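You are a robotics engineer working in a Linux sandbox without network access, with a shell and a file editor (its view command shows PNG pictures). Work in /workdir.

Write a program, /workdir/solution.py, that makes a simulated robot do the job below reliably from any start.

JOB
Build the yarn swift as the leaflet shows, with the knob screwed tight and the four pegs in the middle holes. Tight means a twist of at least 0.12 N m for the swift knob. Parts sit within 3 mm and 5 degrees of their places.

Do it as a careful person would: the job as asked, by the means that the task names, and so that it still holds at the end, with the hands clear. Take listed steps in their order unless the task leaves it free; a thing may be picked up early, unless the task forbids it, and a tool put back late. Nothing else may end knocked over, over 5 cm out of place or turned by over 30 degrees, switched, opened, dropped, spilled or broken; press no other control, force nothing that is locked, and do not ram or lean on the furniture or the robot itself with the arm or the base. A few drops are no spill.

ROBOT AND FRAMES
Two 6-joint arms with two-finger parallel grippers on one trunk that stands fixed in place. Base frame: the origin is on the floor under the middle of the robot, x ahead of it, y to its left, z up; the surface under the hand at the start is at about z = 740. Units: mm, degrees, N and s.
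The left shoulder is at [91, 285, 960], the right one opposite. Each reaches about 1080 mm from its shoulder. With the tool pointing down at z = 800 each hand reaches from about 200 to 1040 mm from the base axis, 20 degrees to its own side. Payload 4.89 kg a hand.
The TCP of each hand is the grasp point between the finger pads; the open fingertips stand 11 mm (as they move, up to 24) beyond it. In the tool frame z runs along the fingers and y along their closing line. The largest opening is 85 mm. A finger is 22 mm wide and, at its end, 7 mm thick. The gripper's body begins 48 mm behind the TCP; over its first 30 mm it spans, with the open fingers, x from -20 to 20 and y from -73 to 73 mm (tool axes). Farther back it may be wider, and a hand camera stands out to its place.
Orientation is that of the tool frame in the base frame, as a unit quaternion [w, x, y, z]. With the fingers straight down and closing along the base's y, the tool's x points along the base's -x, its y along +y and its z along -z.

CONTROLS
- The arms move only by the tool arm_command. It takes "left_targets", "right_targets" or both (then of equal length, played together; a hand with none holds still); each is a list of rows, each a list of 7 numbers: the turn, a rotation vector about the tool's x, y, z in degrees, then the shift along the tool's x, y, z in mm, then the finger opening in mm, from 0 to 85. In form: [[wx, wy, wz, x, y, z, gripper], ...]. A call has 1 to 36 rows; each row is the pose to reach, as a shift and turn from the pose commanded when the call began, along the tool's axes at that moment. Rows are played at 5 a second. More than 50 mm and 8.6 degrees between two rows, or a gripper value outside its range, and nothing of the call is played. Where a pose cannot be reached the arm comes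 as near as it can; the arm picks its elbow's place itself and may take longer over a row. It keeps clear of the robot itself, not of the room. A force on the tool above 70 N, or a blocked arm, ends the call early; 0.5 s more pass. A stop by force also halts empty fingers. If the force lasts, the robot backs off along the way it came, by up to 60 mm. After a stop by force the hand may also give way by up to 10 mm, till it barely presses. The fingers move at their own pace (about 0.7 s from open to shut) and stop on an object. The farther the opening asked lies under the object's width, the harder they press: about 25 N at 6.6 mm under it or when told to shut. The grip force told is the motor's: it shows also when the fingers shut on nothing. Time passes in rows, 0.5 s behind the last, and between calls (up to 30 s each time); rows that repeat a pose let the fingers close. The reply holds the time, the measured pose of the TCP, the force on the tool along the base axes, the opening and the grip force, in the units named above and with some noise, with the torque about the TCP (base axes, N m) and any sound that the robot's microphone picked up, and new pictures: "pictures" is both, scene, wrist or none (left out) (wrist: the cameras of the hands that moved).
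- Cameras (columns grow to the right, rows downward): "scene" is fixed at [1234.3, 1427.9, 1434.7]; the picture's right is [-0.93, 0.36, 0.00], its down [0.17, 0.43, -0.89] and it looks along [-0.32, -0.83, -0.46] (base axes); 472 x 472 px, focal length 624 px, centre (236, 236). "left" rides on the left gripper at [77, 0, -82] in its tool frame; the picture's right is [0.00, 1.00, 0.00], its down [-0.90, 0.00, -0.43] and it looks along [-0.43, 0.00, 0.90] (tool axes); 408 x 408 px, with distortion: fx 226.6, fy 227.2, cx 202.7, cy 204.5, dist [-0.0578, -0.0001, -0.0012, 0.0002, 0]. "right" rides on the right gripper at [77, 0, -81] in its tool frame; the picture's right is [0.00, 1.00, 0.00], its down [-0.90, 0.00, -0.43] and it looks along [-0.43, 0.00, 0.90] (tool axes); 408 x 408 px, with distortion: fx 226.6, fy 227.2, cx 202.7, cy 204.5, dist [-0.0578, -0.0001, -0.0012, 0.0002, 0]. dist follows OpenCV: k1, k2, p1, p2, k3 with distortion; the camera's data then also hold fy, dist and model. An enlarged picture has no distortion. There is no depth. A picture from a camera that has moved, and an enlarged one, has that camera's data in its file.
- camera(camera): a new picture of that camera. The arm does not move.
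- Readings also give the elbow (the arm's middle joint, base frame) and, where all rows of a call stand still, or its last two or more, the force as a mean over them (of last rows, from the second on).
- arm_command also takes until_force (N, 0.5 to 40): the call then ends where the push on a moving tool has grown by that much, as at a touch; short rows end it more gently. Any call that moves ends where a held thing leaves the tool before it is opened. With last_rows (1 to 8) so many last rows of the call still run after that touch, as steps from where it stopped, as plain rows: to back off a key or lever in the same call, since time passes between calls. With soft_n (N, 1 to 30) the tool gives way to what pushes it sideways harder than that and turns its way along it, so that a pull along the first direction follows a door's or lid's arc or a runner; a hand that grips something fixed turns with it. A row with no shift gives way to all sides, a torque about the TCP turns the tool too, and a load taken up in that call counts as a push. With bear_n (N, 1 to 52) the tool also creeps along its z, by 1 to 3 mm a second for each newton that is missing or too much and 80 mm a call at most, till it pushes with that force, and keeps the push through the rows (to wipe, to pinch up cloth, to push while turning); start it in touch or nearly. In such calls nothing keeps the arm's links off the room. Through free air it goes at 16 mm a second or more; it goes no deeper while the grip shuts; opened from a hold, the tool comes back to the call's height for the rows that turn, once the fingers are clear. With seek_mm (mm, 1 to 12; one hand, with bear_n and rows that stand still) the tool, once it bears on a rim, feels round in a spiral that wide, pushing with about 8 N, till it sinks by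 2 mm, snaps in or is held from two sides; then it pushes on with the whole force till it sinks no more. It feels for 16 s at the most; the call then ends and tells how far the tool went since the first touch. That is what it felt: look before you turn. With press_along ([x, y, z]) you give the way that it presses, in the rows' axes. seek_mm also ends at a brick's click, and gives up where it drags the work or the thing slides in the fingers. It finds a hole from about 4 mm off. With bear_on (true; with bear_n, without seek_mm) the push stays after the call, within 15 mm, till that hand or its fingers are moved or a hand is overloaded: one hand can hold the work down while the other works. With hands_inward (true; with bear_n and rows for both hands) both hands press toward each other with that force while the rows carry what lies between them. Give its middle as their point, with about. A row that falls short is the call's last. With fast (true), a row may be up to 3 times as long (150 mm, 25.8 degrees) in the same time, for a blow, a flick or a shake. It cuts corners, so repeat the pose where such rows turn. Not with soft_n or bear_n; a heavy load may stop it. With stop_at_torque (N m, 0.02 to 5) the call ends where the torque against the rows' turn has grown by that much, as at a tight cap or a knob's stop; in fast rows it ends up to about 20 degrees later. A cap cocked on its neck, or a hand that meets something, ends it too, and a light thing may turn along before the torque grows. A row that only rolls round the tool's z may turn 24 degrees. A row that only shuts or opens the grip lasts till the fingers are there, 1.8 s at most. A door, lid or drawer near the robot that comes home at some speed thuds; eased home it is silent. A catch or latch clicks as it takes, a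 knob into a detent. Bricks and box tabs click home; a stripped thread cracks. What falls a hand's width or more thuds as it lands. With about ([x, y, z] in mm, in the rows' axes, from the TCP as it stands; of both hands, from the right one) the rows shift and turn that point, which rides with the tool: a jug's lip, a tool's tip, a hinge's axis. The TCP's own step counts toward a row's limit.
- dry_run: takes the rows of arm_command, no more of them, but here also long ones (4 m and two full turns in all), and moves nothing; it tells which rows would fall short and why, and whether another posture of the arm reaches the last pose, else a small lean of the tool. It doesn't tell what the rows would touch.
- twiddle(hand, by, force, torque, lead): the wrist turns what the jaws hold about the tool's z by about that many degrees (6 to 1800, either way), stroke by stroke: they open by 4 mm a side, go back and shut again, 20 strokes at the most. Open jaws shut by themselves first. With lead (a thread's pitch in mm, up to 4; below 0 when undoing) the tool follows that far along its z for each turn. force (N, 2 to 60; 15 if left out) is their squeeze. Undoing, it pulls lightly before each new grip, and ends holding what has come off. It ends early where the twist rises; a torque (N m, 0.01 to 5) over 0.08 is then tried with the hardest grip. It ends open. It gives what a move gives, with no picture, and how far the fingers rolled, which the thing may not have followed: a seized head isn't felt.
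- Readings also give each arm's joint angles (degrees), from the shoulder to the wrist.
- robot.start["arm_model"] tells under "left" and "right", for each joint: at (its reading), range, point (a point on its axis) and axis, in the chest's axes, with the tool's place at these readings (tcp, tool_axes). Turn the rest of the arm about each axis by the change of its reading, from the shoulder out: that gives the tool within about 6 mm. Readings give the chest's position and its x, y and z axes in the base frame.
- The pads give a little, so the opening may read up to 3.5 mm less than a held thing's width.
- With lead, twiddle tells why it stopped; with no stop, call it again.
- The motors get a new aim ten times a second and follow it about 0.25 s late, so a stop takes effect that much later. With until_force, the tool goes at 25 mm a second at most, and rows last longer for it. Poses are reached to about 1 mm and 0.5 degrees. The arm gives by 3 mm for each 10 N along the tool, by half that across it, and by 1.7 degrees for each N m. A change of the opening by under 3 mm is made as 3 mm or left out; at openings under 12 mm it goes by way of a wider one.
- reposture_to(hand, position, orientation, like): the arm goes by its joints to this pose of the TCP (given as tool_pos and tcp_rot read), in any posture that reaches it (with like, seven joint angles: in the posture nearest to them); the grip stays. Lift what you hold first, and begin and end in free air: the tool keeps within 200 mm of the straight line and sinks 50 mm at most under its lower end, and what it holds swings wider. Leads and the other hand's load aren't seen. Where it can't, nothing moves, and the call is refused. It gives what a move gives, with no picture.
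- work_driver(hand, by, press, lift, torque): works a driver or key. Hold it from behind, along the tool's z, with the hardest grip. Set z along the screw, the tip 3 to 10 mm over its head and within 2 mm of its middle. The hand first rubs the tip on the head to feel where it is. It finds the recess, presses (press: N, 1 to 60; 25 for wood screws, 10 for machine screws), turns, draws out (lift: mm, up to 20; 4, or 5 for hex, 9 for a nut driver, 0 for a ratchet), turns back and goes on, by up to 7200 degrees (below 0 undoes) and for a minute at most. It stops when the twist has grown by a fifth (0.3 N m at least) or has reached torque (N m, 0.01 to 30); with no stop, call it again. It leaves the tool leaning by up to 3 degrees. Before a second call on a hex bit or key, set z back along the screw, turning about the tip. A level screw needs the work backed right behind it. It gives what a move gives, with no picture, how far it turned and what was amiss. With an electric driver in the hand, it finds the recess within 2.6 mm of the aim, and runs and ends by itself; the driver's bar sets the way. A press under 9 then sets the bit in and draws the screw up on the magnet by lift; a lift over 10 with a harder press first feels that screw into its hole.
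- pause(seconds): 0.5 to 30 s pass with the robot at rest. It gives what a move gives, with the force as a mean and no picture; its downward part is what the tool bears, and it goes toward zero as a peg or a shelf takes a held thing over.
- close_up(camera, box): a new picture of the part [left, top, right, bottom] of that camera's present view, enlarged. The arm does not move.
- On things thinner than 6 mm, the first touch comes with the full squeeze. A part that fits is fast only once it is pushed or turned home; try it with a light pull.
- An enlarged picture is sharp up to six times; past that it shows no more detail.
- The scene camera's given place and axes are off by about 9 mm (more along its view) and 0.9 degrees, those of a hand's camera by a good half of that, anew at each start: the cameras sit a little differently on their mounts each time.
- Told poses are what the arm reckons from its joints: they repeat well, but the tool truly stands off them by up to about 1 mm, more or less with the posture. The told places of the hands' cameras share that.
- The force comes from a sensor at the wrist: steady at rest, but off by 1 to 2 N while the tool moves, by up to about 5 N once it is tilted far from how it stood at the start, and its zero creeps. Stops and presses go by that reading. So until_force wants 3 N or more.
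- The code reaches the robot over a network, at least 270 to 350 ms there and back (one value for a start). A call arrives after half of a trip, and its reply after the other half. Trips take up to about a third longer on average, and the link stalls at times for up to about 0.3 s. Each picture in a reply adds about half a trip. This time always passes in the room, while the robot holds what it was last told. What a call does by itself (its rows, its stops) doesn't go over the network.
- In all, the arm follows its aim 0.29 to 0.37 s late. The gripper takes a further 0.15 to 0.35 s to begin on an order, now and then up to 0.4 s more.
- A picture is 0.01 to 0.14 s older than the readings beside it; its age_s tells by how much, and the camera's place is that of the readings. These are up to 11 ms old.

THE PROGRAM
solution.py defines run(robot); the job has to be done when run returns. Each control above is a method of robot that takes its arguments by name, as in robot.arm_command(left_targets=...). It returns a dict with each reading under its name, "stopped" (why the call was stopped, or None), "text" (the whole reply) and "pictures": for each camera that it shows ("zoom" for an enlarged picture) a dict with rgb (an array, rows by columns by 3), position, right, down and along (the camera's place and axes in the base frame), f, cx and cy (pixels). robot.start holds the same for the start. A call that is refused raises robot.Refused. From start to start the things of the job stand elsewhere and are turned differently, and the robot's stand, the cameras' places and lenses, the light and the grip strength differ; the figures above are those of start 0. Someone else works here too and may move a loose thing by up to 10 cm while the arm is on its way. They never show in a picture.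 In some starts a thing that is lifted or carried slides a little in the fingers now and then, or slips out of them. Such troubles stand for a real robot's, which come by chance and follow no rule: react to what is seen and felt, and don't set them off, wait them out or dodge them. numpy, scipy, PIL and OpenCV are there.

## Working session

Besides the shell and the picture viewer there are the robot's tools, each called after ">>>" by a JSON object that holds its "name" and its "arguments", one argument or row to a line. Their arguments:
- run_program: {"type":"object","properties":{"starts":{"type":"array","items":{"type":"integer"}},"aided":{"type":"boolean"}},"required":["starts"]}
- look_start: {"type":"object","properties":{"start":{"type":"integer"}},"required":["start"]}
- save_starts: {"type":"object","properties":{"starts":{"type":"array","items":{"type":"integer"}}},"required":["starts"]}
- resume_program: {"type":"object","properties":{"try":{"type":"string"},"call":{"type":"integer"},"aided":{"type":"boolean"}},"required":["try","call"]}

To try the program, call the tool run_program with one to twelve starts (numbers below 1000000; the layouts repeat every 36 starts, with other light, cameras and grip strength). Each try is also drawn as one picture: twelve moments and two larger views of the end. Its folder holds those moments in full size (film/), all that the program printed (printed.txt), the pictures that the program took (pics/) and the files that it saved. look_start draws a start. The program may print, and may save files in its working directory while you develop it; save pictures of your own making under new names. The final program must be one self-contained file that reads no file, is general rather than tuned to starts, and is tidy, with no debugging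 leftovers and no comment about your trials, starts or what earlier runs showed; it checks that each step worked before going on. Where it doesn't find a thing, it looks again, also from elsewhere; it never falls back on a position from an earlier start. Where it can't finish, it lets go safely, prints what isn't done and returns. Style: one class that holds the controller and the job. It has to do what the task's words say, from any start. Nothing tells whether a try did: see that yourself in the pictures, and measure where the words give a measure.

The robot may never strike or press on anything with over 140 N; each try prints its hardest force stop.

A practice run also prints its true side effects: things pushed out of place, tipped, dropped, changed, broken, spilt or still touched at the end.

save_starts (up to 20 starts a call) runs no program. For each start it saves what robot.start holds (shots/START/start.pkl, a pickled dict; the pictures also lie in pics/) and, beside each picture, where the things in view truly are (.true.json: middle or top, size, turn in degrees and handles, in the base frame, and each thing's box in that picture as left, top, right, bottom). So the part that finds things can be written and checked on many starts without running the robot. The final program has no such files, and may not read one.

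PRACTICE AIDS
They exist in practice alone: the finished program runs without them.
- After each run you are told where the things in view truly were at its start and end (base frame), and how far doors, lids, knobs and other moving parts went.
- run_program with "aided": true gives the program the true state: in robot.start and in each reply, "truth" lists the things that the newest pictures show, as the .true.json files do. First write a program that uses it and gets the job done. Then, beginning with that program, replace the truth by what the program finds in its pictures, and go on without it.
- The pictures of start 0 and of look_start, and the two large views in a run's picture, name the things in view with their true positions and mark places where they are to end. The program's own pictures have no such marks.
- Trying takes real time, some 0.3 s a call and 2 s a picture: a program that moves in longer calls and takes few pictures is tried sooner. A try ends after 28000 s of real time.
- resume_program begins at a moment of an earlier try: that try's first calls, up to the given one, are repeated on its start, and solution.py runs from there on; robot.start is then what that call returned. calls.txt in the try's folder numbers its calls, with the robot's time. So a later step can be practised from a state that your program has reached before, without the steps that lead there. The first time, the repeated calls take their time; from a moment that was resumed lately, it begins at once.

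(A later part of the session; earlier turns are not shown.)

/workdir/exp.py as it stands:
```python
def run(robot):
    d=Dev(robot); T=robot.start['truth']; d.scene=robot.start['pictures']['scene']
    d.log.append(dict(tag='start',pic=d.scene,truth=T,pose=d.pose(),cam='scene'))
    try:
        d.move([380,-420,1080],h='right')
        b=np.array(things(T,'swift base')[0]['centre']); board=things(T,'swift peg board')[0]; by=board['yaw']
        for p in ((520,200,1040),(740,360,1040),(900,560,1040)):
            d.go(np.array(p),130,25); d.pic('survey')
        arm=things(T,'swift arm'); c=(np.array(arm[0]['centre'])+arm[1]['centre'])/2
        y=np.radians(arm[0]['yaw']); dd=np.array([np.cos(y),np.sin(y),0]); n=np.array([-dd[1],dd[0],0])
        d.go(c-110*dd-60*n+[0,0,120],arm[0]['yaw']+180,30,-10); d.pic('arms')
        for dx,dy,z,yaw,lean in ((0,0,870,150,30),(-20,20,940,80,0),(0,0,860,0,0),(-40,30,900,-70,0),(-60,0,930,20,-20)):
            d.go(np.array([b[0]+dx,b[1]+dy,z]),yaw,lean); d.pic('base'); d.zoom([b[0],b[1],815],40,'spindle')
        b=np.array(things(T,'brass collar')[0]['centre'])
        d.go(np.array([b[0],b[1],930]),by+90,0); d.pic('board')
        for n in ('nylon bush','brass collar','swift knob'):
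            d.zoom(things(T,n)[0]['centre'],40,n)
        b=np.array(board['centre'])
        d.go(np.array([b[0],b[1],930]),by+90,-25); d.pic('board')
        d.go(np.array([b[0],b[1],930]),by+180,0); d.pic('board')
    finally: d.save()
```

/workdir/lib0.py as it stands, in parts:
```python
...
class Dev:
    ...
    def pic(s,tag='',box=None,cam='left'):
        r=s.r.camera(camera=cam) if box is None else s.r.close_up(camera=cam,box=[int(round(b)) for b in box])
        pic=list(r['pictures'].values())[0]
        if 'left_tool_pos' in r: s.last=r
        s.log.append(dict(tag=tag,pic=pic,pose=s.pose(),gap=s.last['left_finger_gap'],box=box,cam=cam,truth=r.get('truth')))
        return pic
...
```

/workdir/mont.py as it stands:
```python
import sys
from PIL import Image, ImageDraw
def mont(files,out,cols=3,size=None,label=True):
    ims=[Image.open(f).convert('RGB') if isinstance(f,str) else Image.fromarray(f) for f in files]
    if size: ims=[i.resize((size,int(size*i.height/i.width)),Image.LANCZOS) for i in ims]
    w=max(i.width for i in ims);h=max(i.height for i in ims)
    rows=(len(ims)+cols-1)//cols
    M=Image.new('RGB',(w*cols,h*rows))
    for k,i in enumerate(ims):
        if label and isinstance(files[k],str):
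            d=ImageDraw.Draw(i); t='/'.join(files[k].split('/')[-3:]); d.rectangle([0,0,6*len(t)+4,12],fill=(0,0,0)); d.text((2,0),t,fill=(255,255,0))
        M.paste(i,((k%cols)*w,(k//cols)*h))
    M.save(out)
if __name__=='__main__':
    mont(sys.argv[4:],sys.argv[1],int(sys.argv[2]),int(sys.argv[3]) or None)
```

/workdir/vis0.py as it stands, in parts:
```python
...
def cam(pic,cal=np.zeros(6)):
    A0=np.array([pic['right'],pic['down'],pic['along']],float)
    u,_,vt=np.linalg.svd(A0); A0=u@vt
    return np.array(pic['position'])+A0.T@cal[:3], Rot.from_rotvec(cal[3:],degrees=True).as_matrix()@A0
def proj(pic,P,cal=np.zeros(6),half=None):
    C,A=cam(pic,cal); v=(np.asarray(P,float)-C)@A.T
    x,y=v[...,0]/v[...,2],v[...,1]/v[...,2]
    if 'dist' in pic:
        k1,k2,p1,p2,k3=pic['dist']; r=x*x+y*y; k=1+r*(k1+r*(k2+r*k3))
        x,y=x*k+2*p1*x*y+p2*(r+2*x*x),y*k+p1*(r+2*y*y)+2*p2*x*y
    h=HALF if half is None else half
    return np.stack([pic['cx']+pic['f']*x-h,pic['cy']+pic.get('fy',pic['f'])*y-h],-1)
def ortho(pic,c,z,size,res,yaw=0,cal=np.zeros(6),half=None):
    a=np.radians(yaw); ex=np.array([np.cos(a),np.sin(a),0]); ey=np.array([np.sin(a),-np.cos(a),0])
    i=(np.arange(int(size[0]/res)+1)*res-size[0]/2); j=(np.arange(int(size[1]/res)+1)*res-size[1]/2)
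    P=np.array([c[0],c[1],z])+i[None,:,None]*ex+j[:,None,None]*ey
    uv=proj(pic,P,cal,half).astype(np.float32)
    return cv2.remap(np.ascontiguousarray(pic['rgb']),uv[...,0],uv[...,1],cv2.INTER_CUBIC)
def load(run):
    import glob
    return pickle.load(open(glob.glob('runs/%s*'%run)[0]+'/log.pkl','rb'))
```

View /workdir/tmp/a.png

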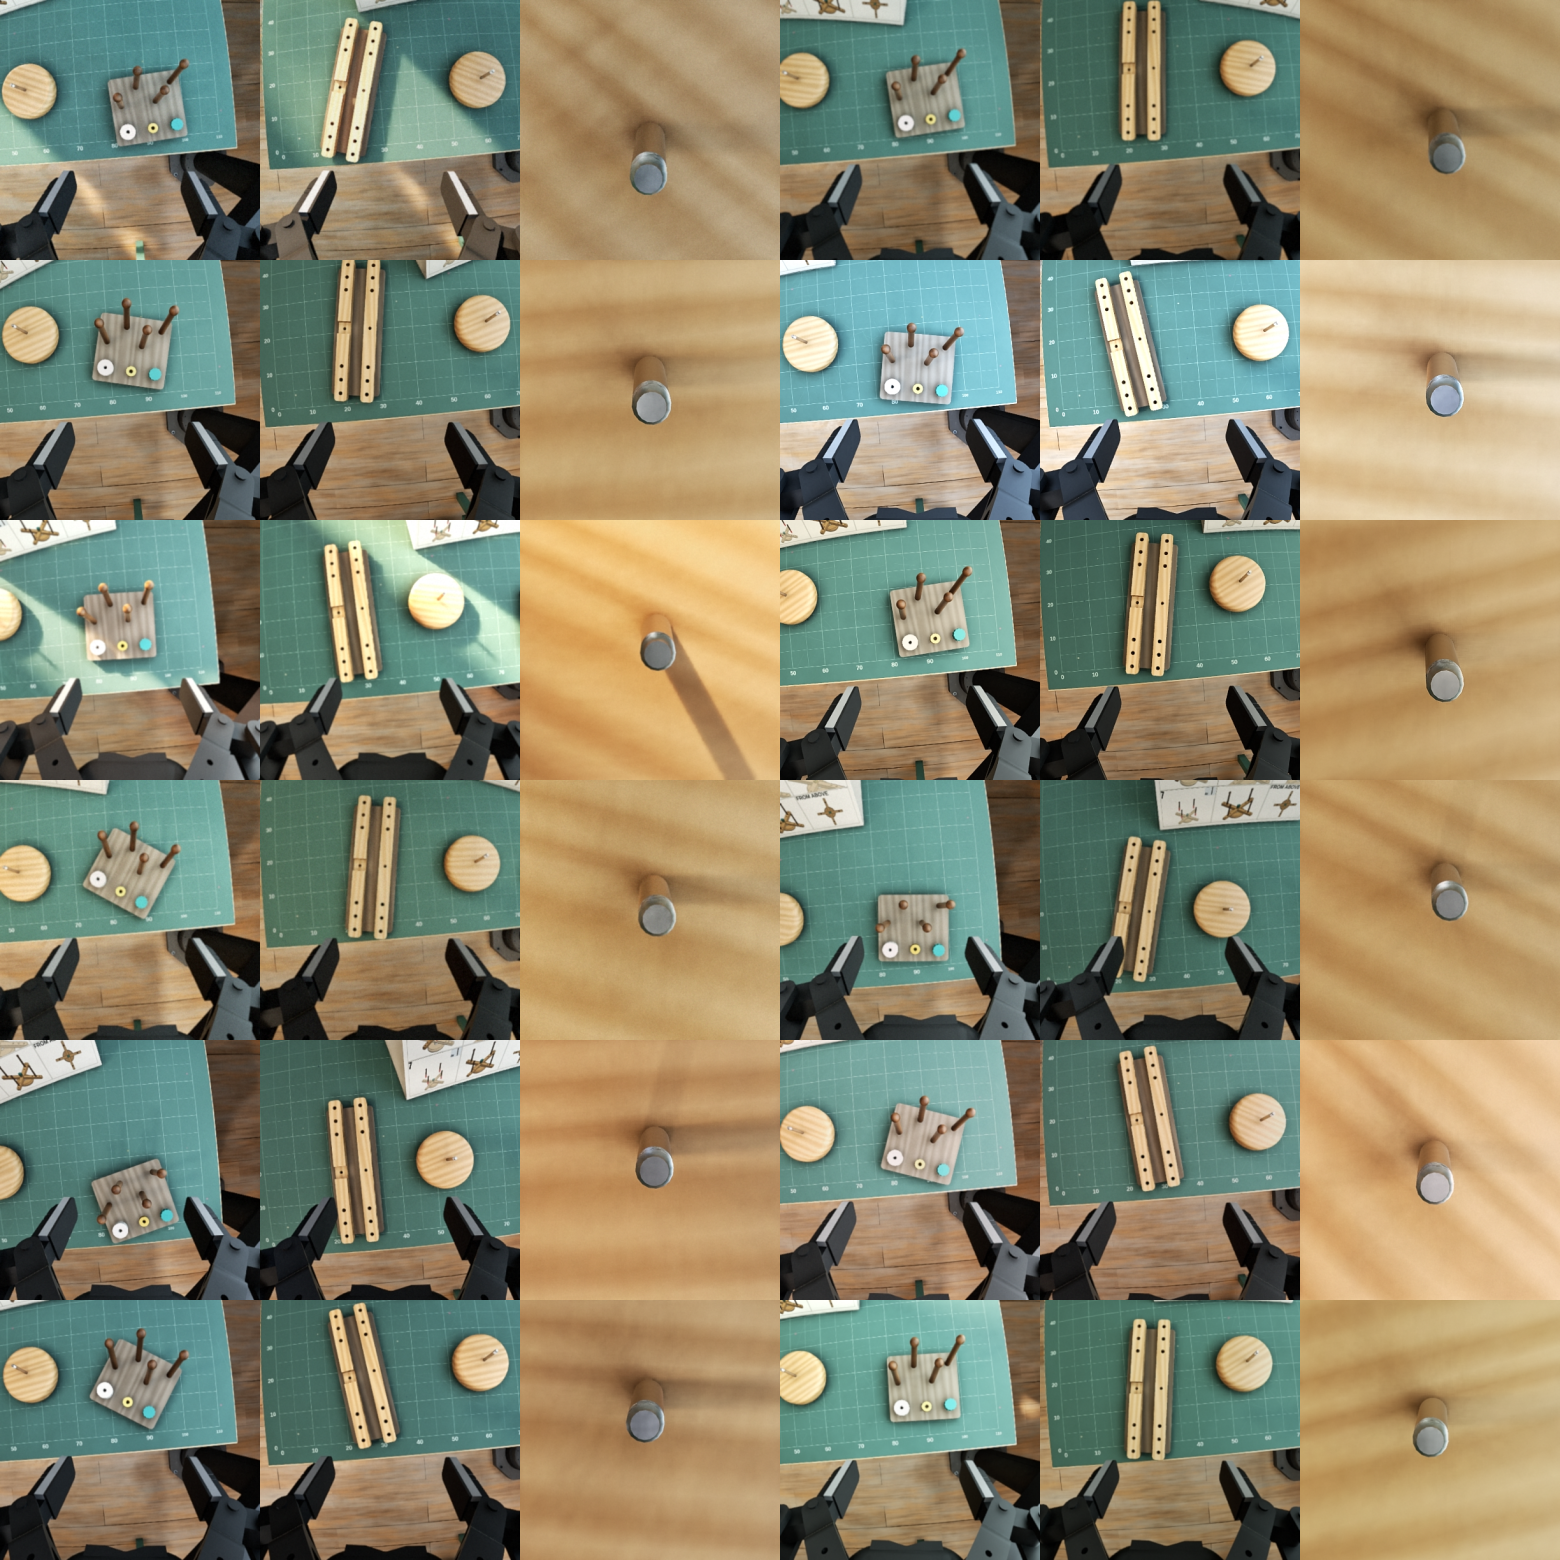

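```bash
cd /workdir; cat > eng.py <<'EOF'
from vis0 import *
def prep(pic):
    if 'log' not in pic:
        pic['log']=cv2.GaussianBlur(np.log(pic['rgb'].astype(np.float32)+25),(0,0),0.8)
    return pic['log']
def ring(r,z,n=60,c=(0,0)):
    a=np.arange(n)*2*np.pi/n
    return np.stack([c[0]+r*np.cos(a),c[1]+r*np.sin(a),np.full(n,float(z))],1)
def hull(pic,P,cal,n=100):
    uv=proj(pic,P,cal); i=cv2.convexHull(uv.astype(np.float32),returnPoints=False)[:,0]; i=np.r_[i,i[0]]
    s=np.r_[0,np.cumsum(np.linalg.norm(np.diff(uv[i],axis=0),axis=1))]; t=(np.arange(n)+.5)/n*s[-1]
    return np.stack([np.interp(t,s,P[i,k]) for k in range(3)],1)
def normals(uv):
    t=np.roll(uv,-1,0)-np.roll(uv,1,0); n=np.stack([t[:,1],-t[:,0]],1); n/=np.linalg.norm(n,axis=1)[:,None]
    return n*np.sign(((uv-uv.mean(0))*n).sum())
def slide(pic,uv,n,w,r):
    L=prep(pic); gy,gx=np.gradient(cv2.GaussianBlur(L,(0,0),1),axis=(0,1)); pad=((2*r,2*r),(2*r,2*r),(0,0)); gx=np.pad(gx,pad); gy=np.pad(gy,pad)
    sc=np.zeros((2*r+1,2*r+1))
    for (u,v),nn in zip(np.round(uv).astype(int)+2*r,n):
        if min(u,v)<r or max(u,v)>=len(gx)-r: continue
        g=-(gx[v-r:v+r+1,u-r:u+r+1]*nn[0]+gy[v-r:v+r+1,u-r:u+r+1]*nn[1])
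        e=np.linalg.norm(g,axis=2) if w is None else np.maximum(g@w,0)
        sc+=e/(e+.05)
    j,i=np.unravel_index(sc.argmax(),sc.shape); return np.array([i-r,j-r]),sc.max()/len(uv)
def edges(pic,uv,n,w,r):
    L=prep(pic); k=np.arange(-r-1,r+1.01,.5); t=np.stack([-n[:,1],n[:,0]],1)
    S=0
    for o in (-1,0,1):
        q=(uv[:,None]+k[None,:,None]*n[:,None]+o*t[:,None]).astype(np.float32)
        S=S+cv2.remap(L,q[...,0],q[...,1],cv2.INTER_LINEAR,borderMode=cv2.BORDER_REPLICATE)/3
    g=S[:,:-2]-S[:,2:]; k=k[1:-1]
    e=np.linalg.norm(g,axis=2) if w is None else g@w
    i=e[:,1:-1].argmax(1)+1; j=np.arange(len(uv)); a,b,c=e[j,i-1],e[j,i],e[j,i+1]
    ok=(b>=a)&(b>=c)&(b>.02)&(uv.min(1)>r+2)&(uv.max(1)<len(L)-r-3)
    d=k[i]+.25*(a-c)/np.minimum(a-2*b+c,-1e-9)
    return d,ok,b
EOF
cat > t1.py <<'EOF'
from eng import *
from mont import mont
import sys
S=[0,1,3,4,5,6,7,9,12,14,18,19]
cals={}; ims=[]
WOOD=np.array([1,-.6,-.4]); STEEL=np.array([-1,0,1.])
for s in S:
    L=pickle.load(open(f'runs/008_start{s}/log.pkl','rb')); b=np.array([t for t in L[0]['truth'] if t['name']=='swift base'][0]['centre'])
    full=[l['pic'] for l in L if l['tag']=='base']; zoom=[l['pic'] for l in L if l['tag']=='spindle']
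    # x: cal6, bx,by,ztip, r_top, r4, dz4
    x=np.r_[np.zeros(6),b[:2],821,3,4,1.]
    def tipring(x): return ring(x[9],x[8],40,x[6:8])
    def chamf(x): return ring(x[10],x[8]-x[11],40,x[6:8])
    for it,r in enumerate((3,2,2,2)):
        obs=[]
        for p in zoom:
            cal=x[:6]; P=np.vstack([tipring(x),chamf(x),ring(4,x[8]-8,40,x[6:8])]); H=hull(p,P,cal,60); uv=proj(p,H,cal); n=normals(uv)
            sh=slide(p,uv,n,STEEL,90)[0] if it==0 else 0
            if it==0: obs.append((p,tipring,proj(p,tipring(x),cal)+sh,normals(proj(p,tipring(x),cal)),np.ones(40,bool))); continue
            for fn,w in ((tipring,None),(chamf,STEEL)):
                uv=proj(p,fn(x),cal); n=normals(uv); d,ok,_=edges(p,uv,n,w,r+1)
                if fn is chamf:
                    C,A=cam(p,cal); away=np.r_[x[6:8],0]-np.r_[C[:2],0]; ok&=((fn(x)-np.r_[x[6:8],x[8]])@away>0)
                    side=proj(p,fn(x),cal)-proj(p,tipring(x),cal); ok&=(side*n).sum(1)>2
                obs.append((p,fn,uv+d[:,None]*n,n,ok))
        def res(x):
            return np.concatenate([(((proj(p,fn(x),x[:6])-q)*n).sum(1))[ok] for p,fn,q,n,ok in obs]+[x[:3]/5,x[3:6]/.3,(x[9:]-[3,4,1])*np.array([1,1,30])*(100 if it==0 else 1)])
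        o=least_squares(res,x,loss='soft_l1',f_scale=.5); x=o.x
    print(s,np.round(x[:6],2),np.round(x[6:9]-[b[0],b[1],821],2),np.round(x[9:],2),'rms',np.round(np.sqrt(np.mean(o.fun**2)),2),[np.round((n*((proj(p,fn(x),x[:6])-q)*n).sum(1)[:,None])[ok].mean(0)*2,1).tolist() for p,fn,q,n,ok in obs if fn is tipring])
    cals[s]=x
    if s in (0,5):
      for p in zoom:
        c=proj(p,np.r_[x[6:8],x[8]-2],x[:6]).round().astype(int); im=cv2.resize(p['rgb'][c[1]-50:c[1]+50,c[0]-50:c[0]+50],None,fx=3,fy=3,interpolation=cv2.INTER_CUBIC)
        for fn in (tipring,chamf):
            for u in (proj(p,fn(x),x[:6])-c+50.5)*3-.5: cv2.circle(im,tuple(u.round().astype(int)),1,(255,0,255),-1)
        ims.append(im)
mont(ims,'tmp/a.png',5); pickle.dump(cals,open('tmp/cals.pkl','wb'))
EOF
python3 t1.py
```

```text
0 [ 1.62 -9.73  2.81 -0.05  0.61  0.26] [ 0.49  0.55 -1.65] [3.03 3.64 1.01] rms 0.89 [[-0.3, -0.5], [0.0, 0.0], [-0.1, -0.0], [-0.1, -0.1], [-0.1, 0.4]]
1 [-3.32 -4.81 -1.23 -0.14 -0.19  0.09] [-0.7  -0.11 -1.01] [3.15 3.64 1.  ] rms 1.12 [[0.2, -0.5], [-0.1, 0.0], [0.1, 0.2], [0.1, -0.0], [-0.0, 0.0]]
3 [-2.04 -1.2   8.76  0.16 -0.54  0.27] [ 0.54 -0.3  -0.64] [3.03 3.62 1.01] rms 0.91 [[-0.3, -0.1], [0.2, -0.1], [-0.1, -0.1], [0.4, -0.1], [-0.2, 0.4]]
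4 [-2.61 -0.79  4.2   0.33  0.24 -0.05] [ 0.23  0.52 -1.06] [3.02 3.64 1.01] rms 0.8 [[-0.3, -0.0], [-0.0, -0.1], [-0.1, -0.0], [0.3, 0.0], [-0.1, 0.3]]
5 [-1.31 -2.1  -6.17  0.1   0.02 -0.23] [-0.71 -0.89 -2.04] [3.24 3.69 1.  ] rms 1.45 [[-0.2, -0.1], [0.3, 0.5], [-0.1, -0.1], [0.2, -0.5], [-0.7, -0.2]]
6 [-2.63 -5.57  3.26  0.17  0.16 -0.44] [0.06 0.36 0.73] [3.02 3.6  1.01] rms 0.86 [[-0.1, -0.2], [-0.5, 0.5], [-0.1, -0.1], [0.0, 0.3], [0.3, -0.0]]
7 [-3.85 -0.07  3.45  0.16 -0.49  0.26] [-0.8   1.41 -1.42] [3.13 3.67 1.  ] rms 1.14 [[0.1, -0.1], [0.5, -0.2], [0.4, 0.2], [0.5, -0.0], [-0.6, 0.3]]
9 [-4.2   1.28 -1.04  0.07  0.18  0.13] [-0.65 -0.84 -0.74] [3.04 3.66 1.01] rms 1.05 [[0.0, 0.2], [-0.2, 0.5], [-0.1, -0.2], [0.0, 0.3], [0.2, 0.2]]
12 [-0.22  0.71  5.09  0.38  0.32 -0.26] [-0.24  0.83 -1.46] [3.07 3.63 1.01] rms 0.96 [[-0.4, -0.2], [0.0, -0.2], [-0.0, -0.1], [0.1, 0.0], [-0.1, 0.3]]
14 [ 0.16 -2.07  4.69  0.24  0.19  0.23] [-0.37 -0.86 -0.26] [3.03 3.62 1.01] rms 0.96 [[-0.1, -0.0], [-0.2, 0.4], [-0.2, -0.1], [0.5, 0.1], [-0.2, 0.3]]
18 [1.49 1.41 5.73 0.41 0.54 0.37] [ 0.17  0.25 -1.46] [3.04 3.63 1.01] rms 0.91 [[-0.3, -0.2], [-0.0, -0.1], [0.1, -0.1], [0.0, 0.0], [0.1, 0.4]]
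19 [ 2.11 -3.55 -4.42  0.37  0.96  0.04] [-0.05  0.95 -2.57] [3.12 3.69 1.  ] rms 1.0 [[0.3, -0.1], [-0.3, 0.2], [-0.2, -0.1], [0.1, 0.2], [0.0, 0.1]]
```

View /workdir/tmp/a.png

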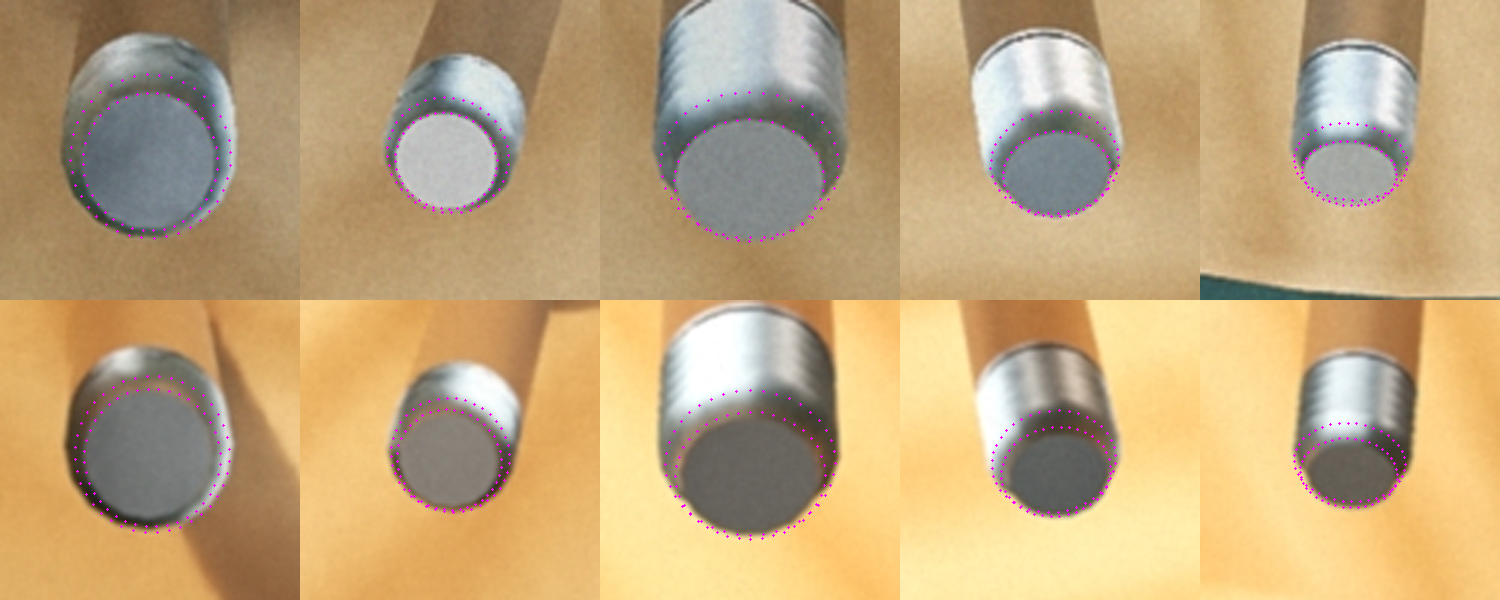

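```bash
cd /workdir; cat > t2.py <<'EOF'
from eng import *
from mont import mont
S=[0,1,3,4,5,6,7,9,12,14,18,19]
cals=pickle.load(open('tmp/cals.pkl','rb')); ims=[]
WOOD=np.array([1,-.6,-.4]); STEEL=np.array([-1,0,1.])
out={}
for s in S:
    L=pickle.load(open(f'runs/008_start{s}/log.pkl','rb')); b=np.array([t for t in L[0]['truth'] if t['name']=='swift base'][0]['centre'])
    full=[l['pic'] for l in L if l['tag']=='base']; zoom=[l['pic'] for l in L if l['tag']=='spindle']
    x0=np.r_[cals[s][:9],3,4,2,10, 76,764,72,771,745]; x=x0.copy()
    def tip(x): return np.vstack([ring(x[9],x[8],72,x[6:8]),ring(x[10],x[8]-x[11],72,x[6:8]),ring(x[10],x[8]-x[12],72,x[6:8])])
    def base(x): dz=x[8]-820.5; return np.vstack([ring(x[13],x[14]+dz,180,x[6:8]),ring(x[15],x[16]+dz,180,x[6:8]),ring(x[13],x[17]+dz,180,x[6:8])])
    for it,r in enumerate((4,3,2)):
        obs=[]
        for pics,fn,w,N in ((zoom,tip,STEEL,80),(full,base,WOOD,100)):
          for p in pics:
            uv=proj(p,hull(p,fn(x),x[:6],N),x[:6]); n=normals(uv); d,ok,e=edges(p,uv,n,w,r); ok&=e>.4*np.median(e)
            obs.append((p,fn,(uv+d[:,None]*n)[ok],n[ok]))
        def rr(x): return [((proj(p,fn(x),x[:6])@n.T).max(0)-(q*n).sum(1)) for p,fn,q,n in obs]
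        def res(x): return np.concatenate(rr(x)+[x[:3]/5,x[3:6]/.3,(x[9:]-x0[9:])*np.array([1,1,1,1,1,.3,1,.3,.1])])
        o=least_squares(res,x,loss='soft_l1',f_scale=.3); x=o.x
    R=rr(x)
    print(s,np.round(x[:6],2),np.round(x[6:9]-[b[0],b[1],821],2),np.round(x[9:],2),np.round([np.median(abs(r)) for r in R],2))
    out[s]=x
    if s in (0,5):
      for p in zoom:
        c=proj(p,np.r_[x[6:8],x[8]-5],x[:6]).round().astype(int); im=cv2.resize(p['rgb'][c[1]-50:c[1]+50,c[0]-50:c[0]+50],None,fx=3,fy=3,interpolation=cv2.INTER_CUBIC)
        for u in (proj(p,hull(p,tip(x),x[:6],50),x[:6])-c+50.5)*3-.5: cv2.circle(im,tuple(u.round().astype(int)),1,(255,0,255),-1)
        ims.append(im)
print(np.mean(list(out.values()),0)[8:].round(2))
mont(ims,'tmp/a.png',5); pickle.dump(out,open('tmp/cals2.pkl','wb'))
EOF
python3 t2.py
```

```text
0 [ 1.61 -9.66  2.62 -0.04  0.61  0.32] [ 0.53  0.57 -1.36] [  2.89   4.     2.62   8.47  77.02 761.64  72.21 769.97 747.67] [0.28 0.24 0.18 0.18 0.25 0.14 0.16 0.23 0.14 0.1 ]
1 [-3.72 -4.83 -1.72 -0.17 -0.28  0.24] [-0.57 -0.12 -0.95] [  2.89   4.01   2.8    8.51  77.7  761.92  72.32 770.55 747.62] [0.46 0.39 0.19 0.34 0.33 0.15 0.12 0.2  0.2  0.16]
3 [-2.02 -1.19  8.62  0.2  -0.52  0.28] [ 0.53 -0.3  -0.33] [  2.95   3.95   2.49   8.32  76.61 761.94  72.13 769.4  747.49] [0.25 0.35 0.17 0.22 0.28 0.11 0.23 0.2  0.13 0.1 ]
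4 [-2.61 -0.73  4.16  0.33  0.24 -0.02] [ 0.27  0.52 -0.9 ] [  2.92   3.97   2.64   8.28  76.17 762.48  71.94 769.67 747.05] [0.33 0.15 0.13 0.23 0.17 0.23 0.18 0.1  0.13 0.09]
5 [-1.11 -1.51 -6.31 -0.02  0.1  -0.1 ] [-0.59 -0.96 -1.93] [  2.85   3.86   2.28   8.27  77.21 763.44  72.18 772.1  746.76] [0.47 0.48 0.48 0.63 0.8  0.32 0.21 0.15 0.31 0.22]
6 [-3.01 -5.68  3.2   0.06  0.07 -0.25] [ 0.3   0.24 -0.26] [  2.86   3.93   2.62   8.34  76.27 763.01  71.7  770.24 746.9 ] [0.25 0.25 0.27 0.26 0.24 0.43 0.16 0.17 0.19 0.14]
7 [-4.17  0.17  3.4   0.08 -0.56  0.4 ] [-0.7   1.45 -1.5 ] [  2.96   3.96   2.62   8.4   77.09 763.01  72.41 770.58 746.71] [0.31 0.35 0.17 0.29 0.4  0.19 0.23 0.17 0.2  0.18]
9 [-4.43  1.29 -1.21  0.02  0.12  0.21] [-0.48 -0.89 -0.89] [  2.81   3.97   2.9    8.55  76.72 762.22  71.86 770.17 747.65] [0.41 0.34 0.24 0.41 0.38 0.31 0.22 0.22 0.16 0.15]
12 [-0.23  0.71  4.87  0.44  0.33 -0.23] [-0.21  0.85 -1.01] [  2.87   3.97   2.63   8.45  76.75 762.51  72.06 770.02 746.85] [0.31 0.19 0.21 0.19 0.22 0.17 0.17 0.32 0.17 0.14]
14 [ 0.06 -2.09  4.48  0.16  0.18  0.32] [-0.23 -0.95 -0.78] [  2.88   3.93   2.58   8.38  76.45 762.92  72.02 770.13 746.61] [0.28 0.3  0.14 0.27 0.37 0.16 0.24 0.27 0.15 0.18]
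18 [1.34 1.45 5.53 0.42 0.51 0.4 ] [ 0.17  0.24 -1.1 ] [  2.89   3.98   2.72   8.52  76.96 761.95  72.29 769.78 747.13] [0.37 0.26 0.2  0.17 0.15 0.13 0.22 0.18 0.17 0.12]
19 [ 2.17 -3.26 -4.44  0.25  0.98  0.08] [ 0.05  0.95 -2.92] [  3.09   4.     2.46   8.3   77.65 762.66  72.29 770.62 747.01] [0.37 0.34 0.23 0.33 0.25 0.23 0.34 0.22 0.19 0.14]
[819.84   2.9    3.96   2.61   8.4   76.88 762.48  72.12 770.27 747.12]
```

View /workdir/tmp/a.png

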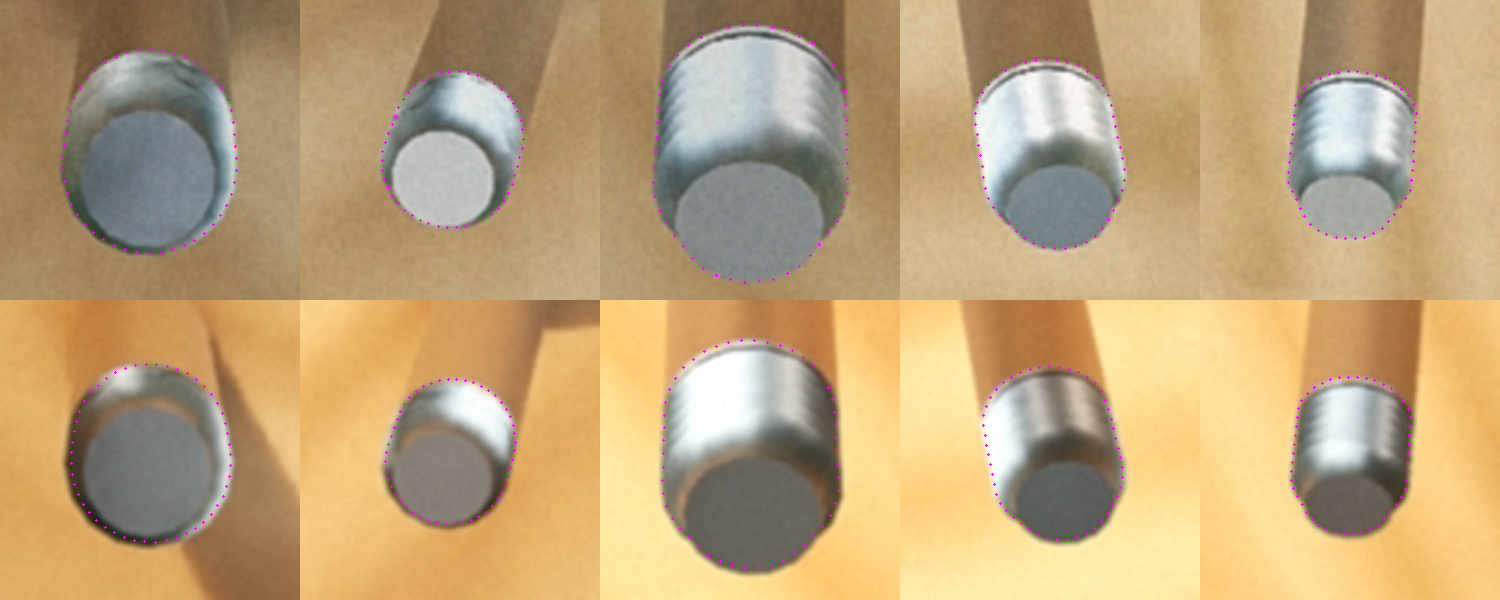

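```bash
cd /workdir; cat > t3.py <<'EOF'
from eng import *
from mont import mont
S=[0,1,3,4,5,6,7,9,12,14,18,19]
cals=pickle.load(open('tmp/cals2.pkl','rb')); ims=[]
for s in S:
    L=pickle.load(open(f'runs/008_start{s}/log.pkl','rb')); cal=cals[s][:6]
    row=[]
    for n in ('nylon bush','brass collar','swift knob'):
        t=[t for t in L[0]['truth'] if t['name']==n][0]; p=[l['pic'] for l in L if l['tag']==n][0]
        row.append(ortho(p,t['centre'],t['foot_top_z'][1],(52,52),.2,t['yaw']+180,cal))
    ims+=row
mont(ims,'tmp/a.png',6)
L=pickle.load(open(f'runs/008_start3/log.pkl','rb')); cal=cals[3][:6]
ims=[]
for l in L[-2:]:
  p=l['pic']
  for t in [t for t in L[0]['truth'] if t['name']=='swift peg']:
    C,A=cam(p,cal); c=np.array(t['centre']); v=c-C; v[2]=0; v/=np.linalg.norm(v); e=np.array([v[1],-v[0],0])
    P=np.array([c[0],c[1],0])+np.arange(-20,20.1,.25)[None,:,None]*e+np.arange(895,740,-.25)[:,None,None]*np.array([0,0,1])
    uv=proj(p,P,cal).astype(np.float32); ims.append(cv2.remap(p['rgb'],uv[...,0],uv[...,1],cv2.INTER_CUBIC))
mont(ims,'tmp/b.png',8)
EOF
python3 t3.py
```

```text
(no output)
```

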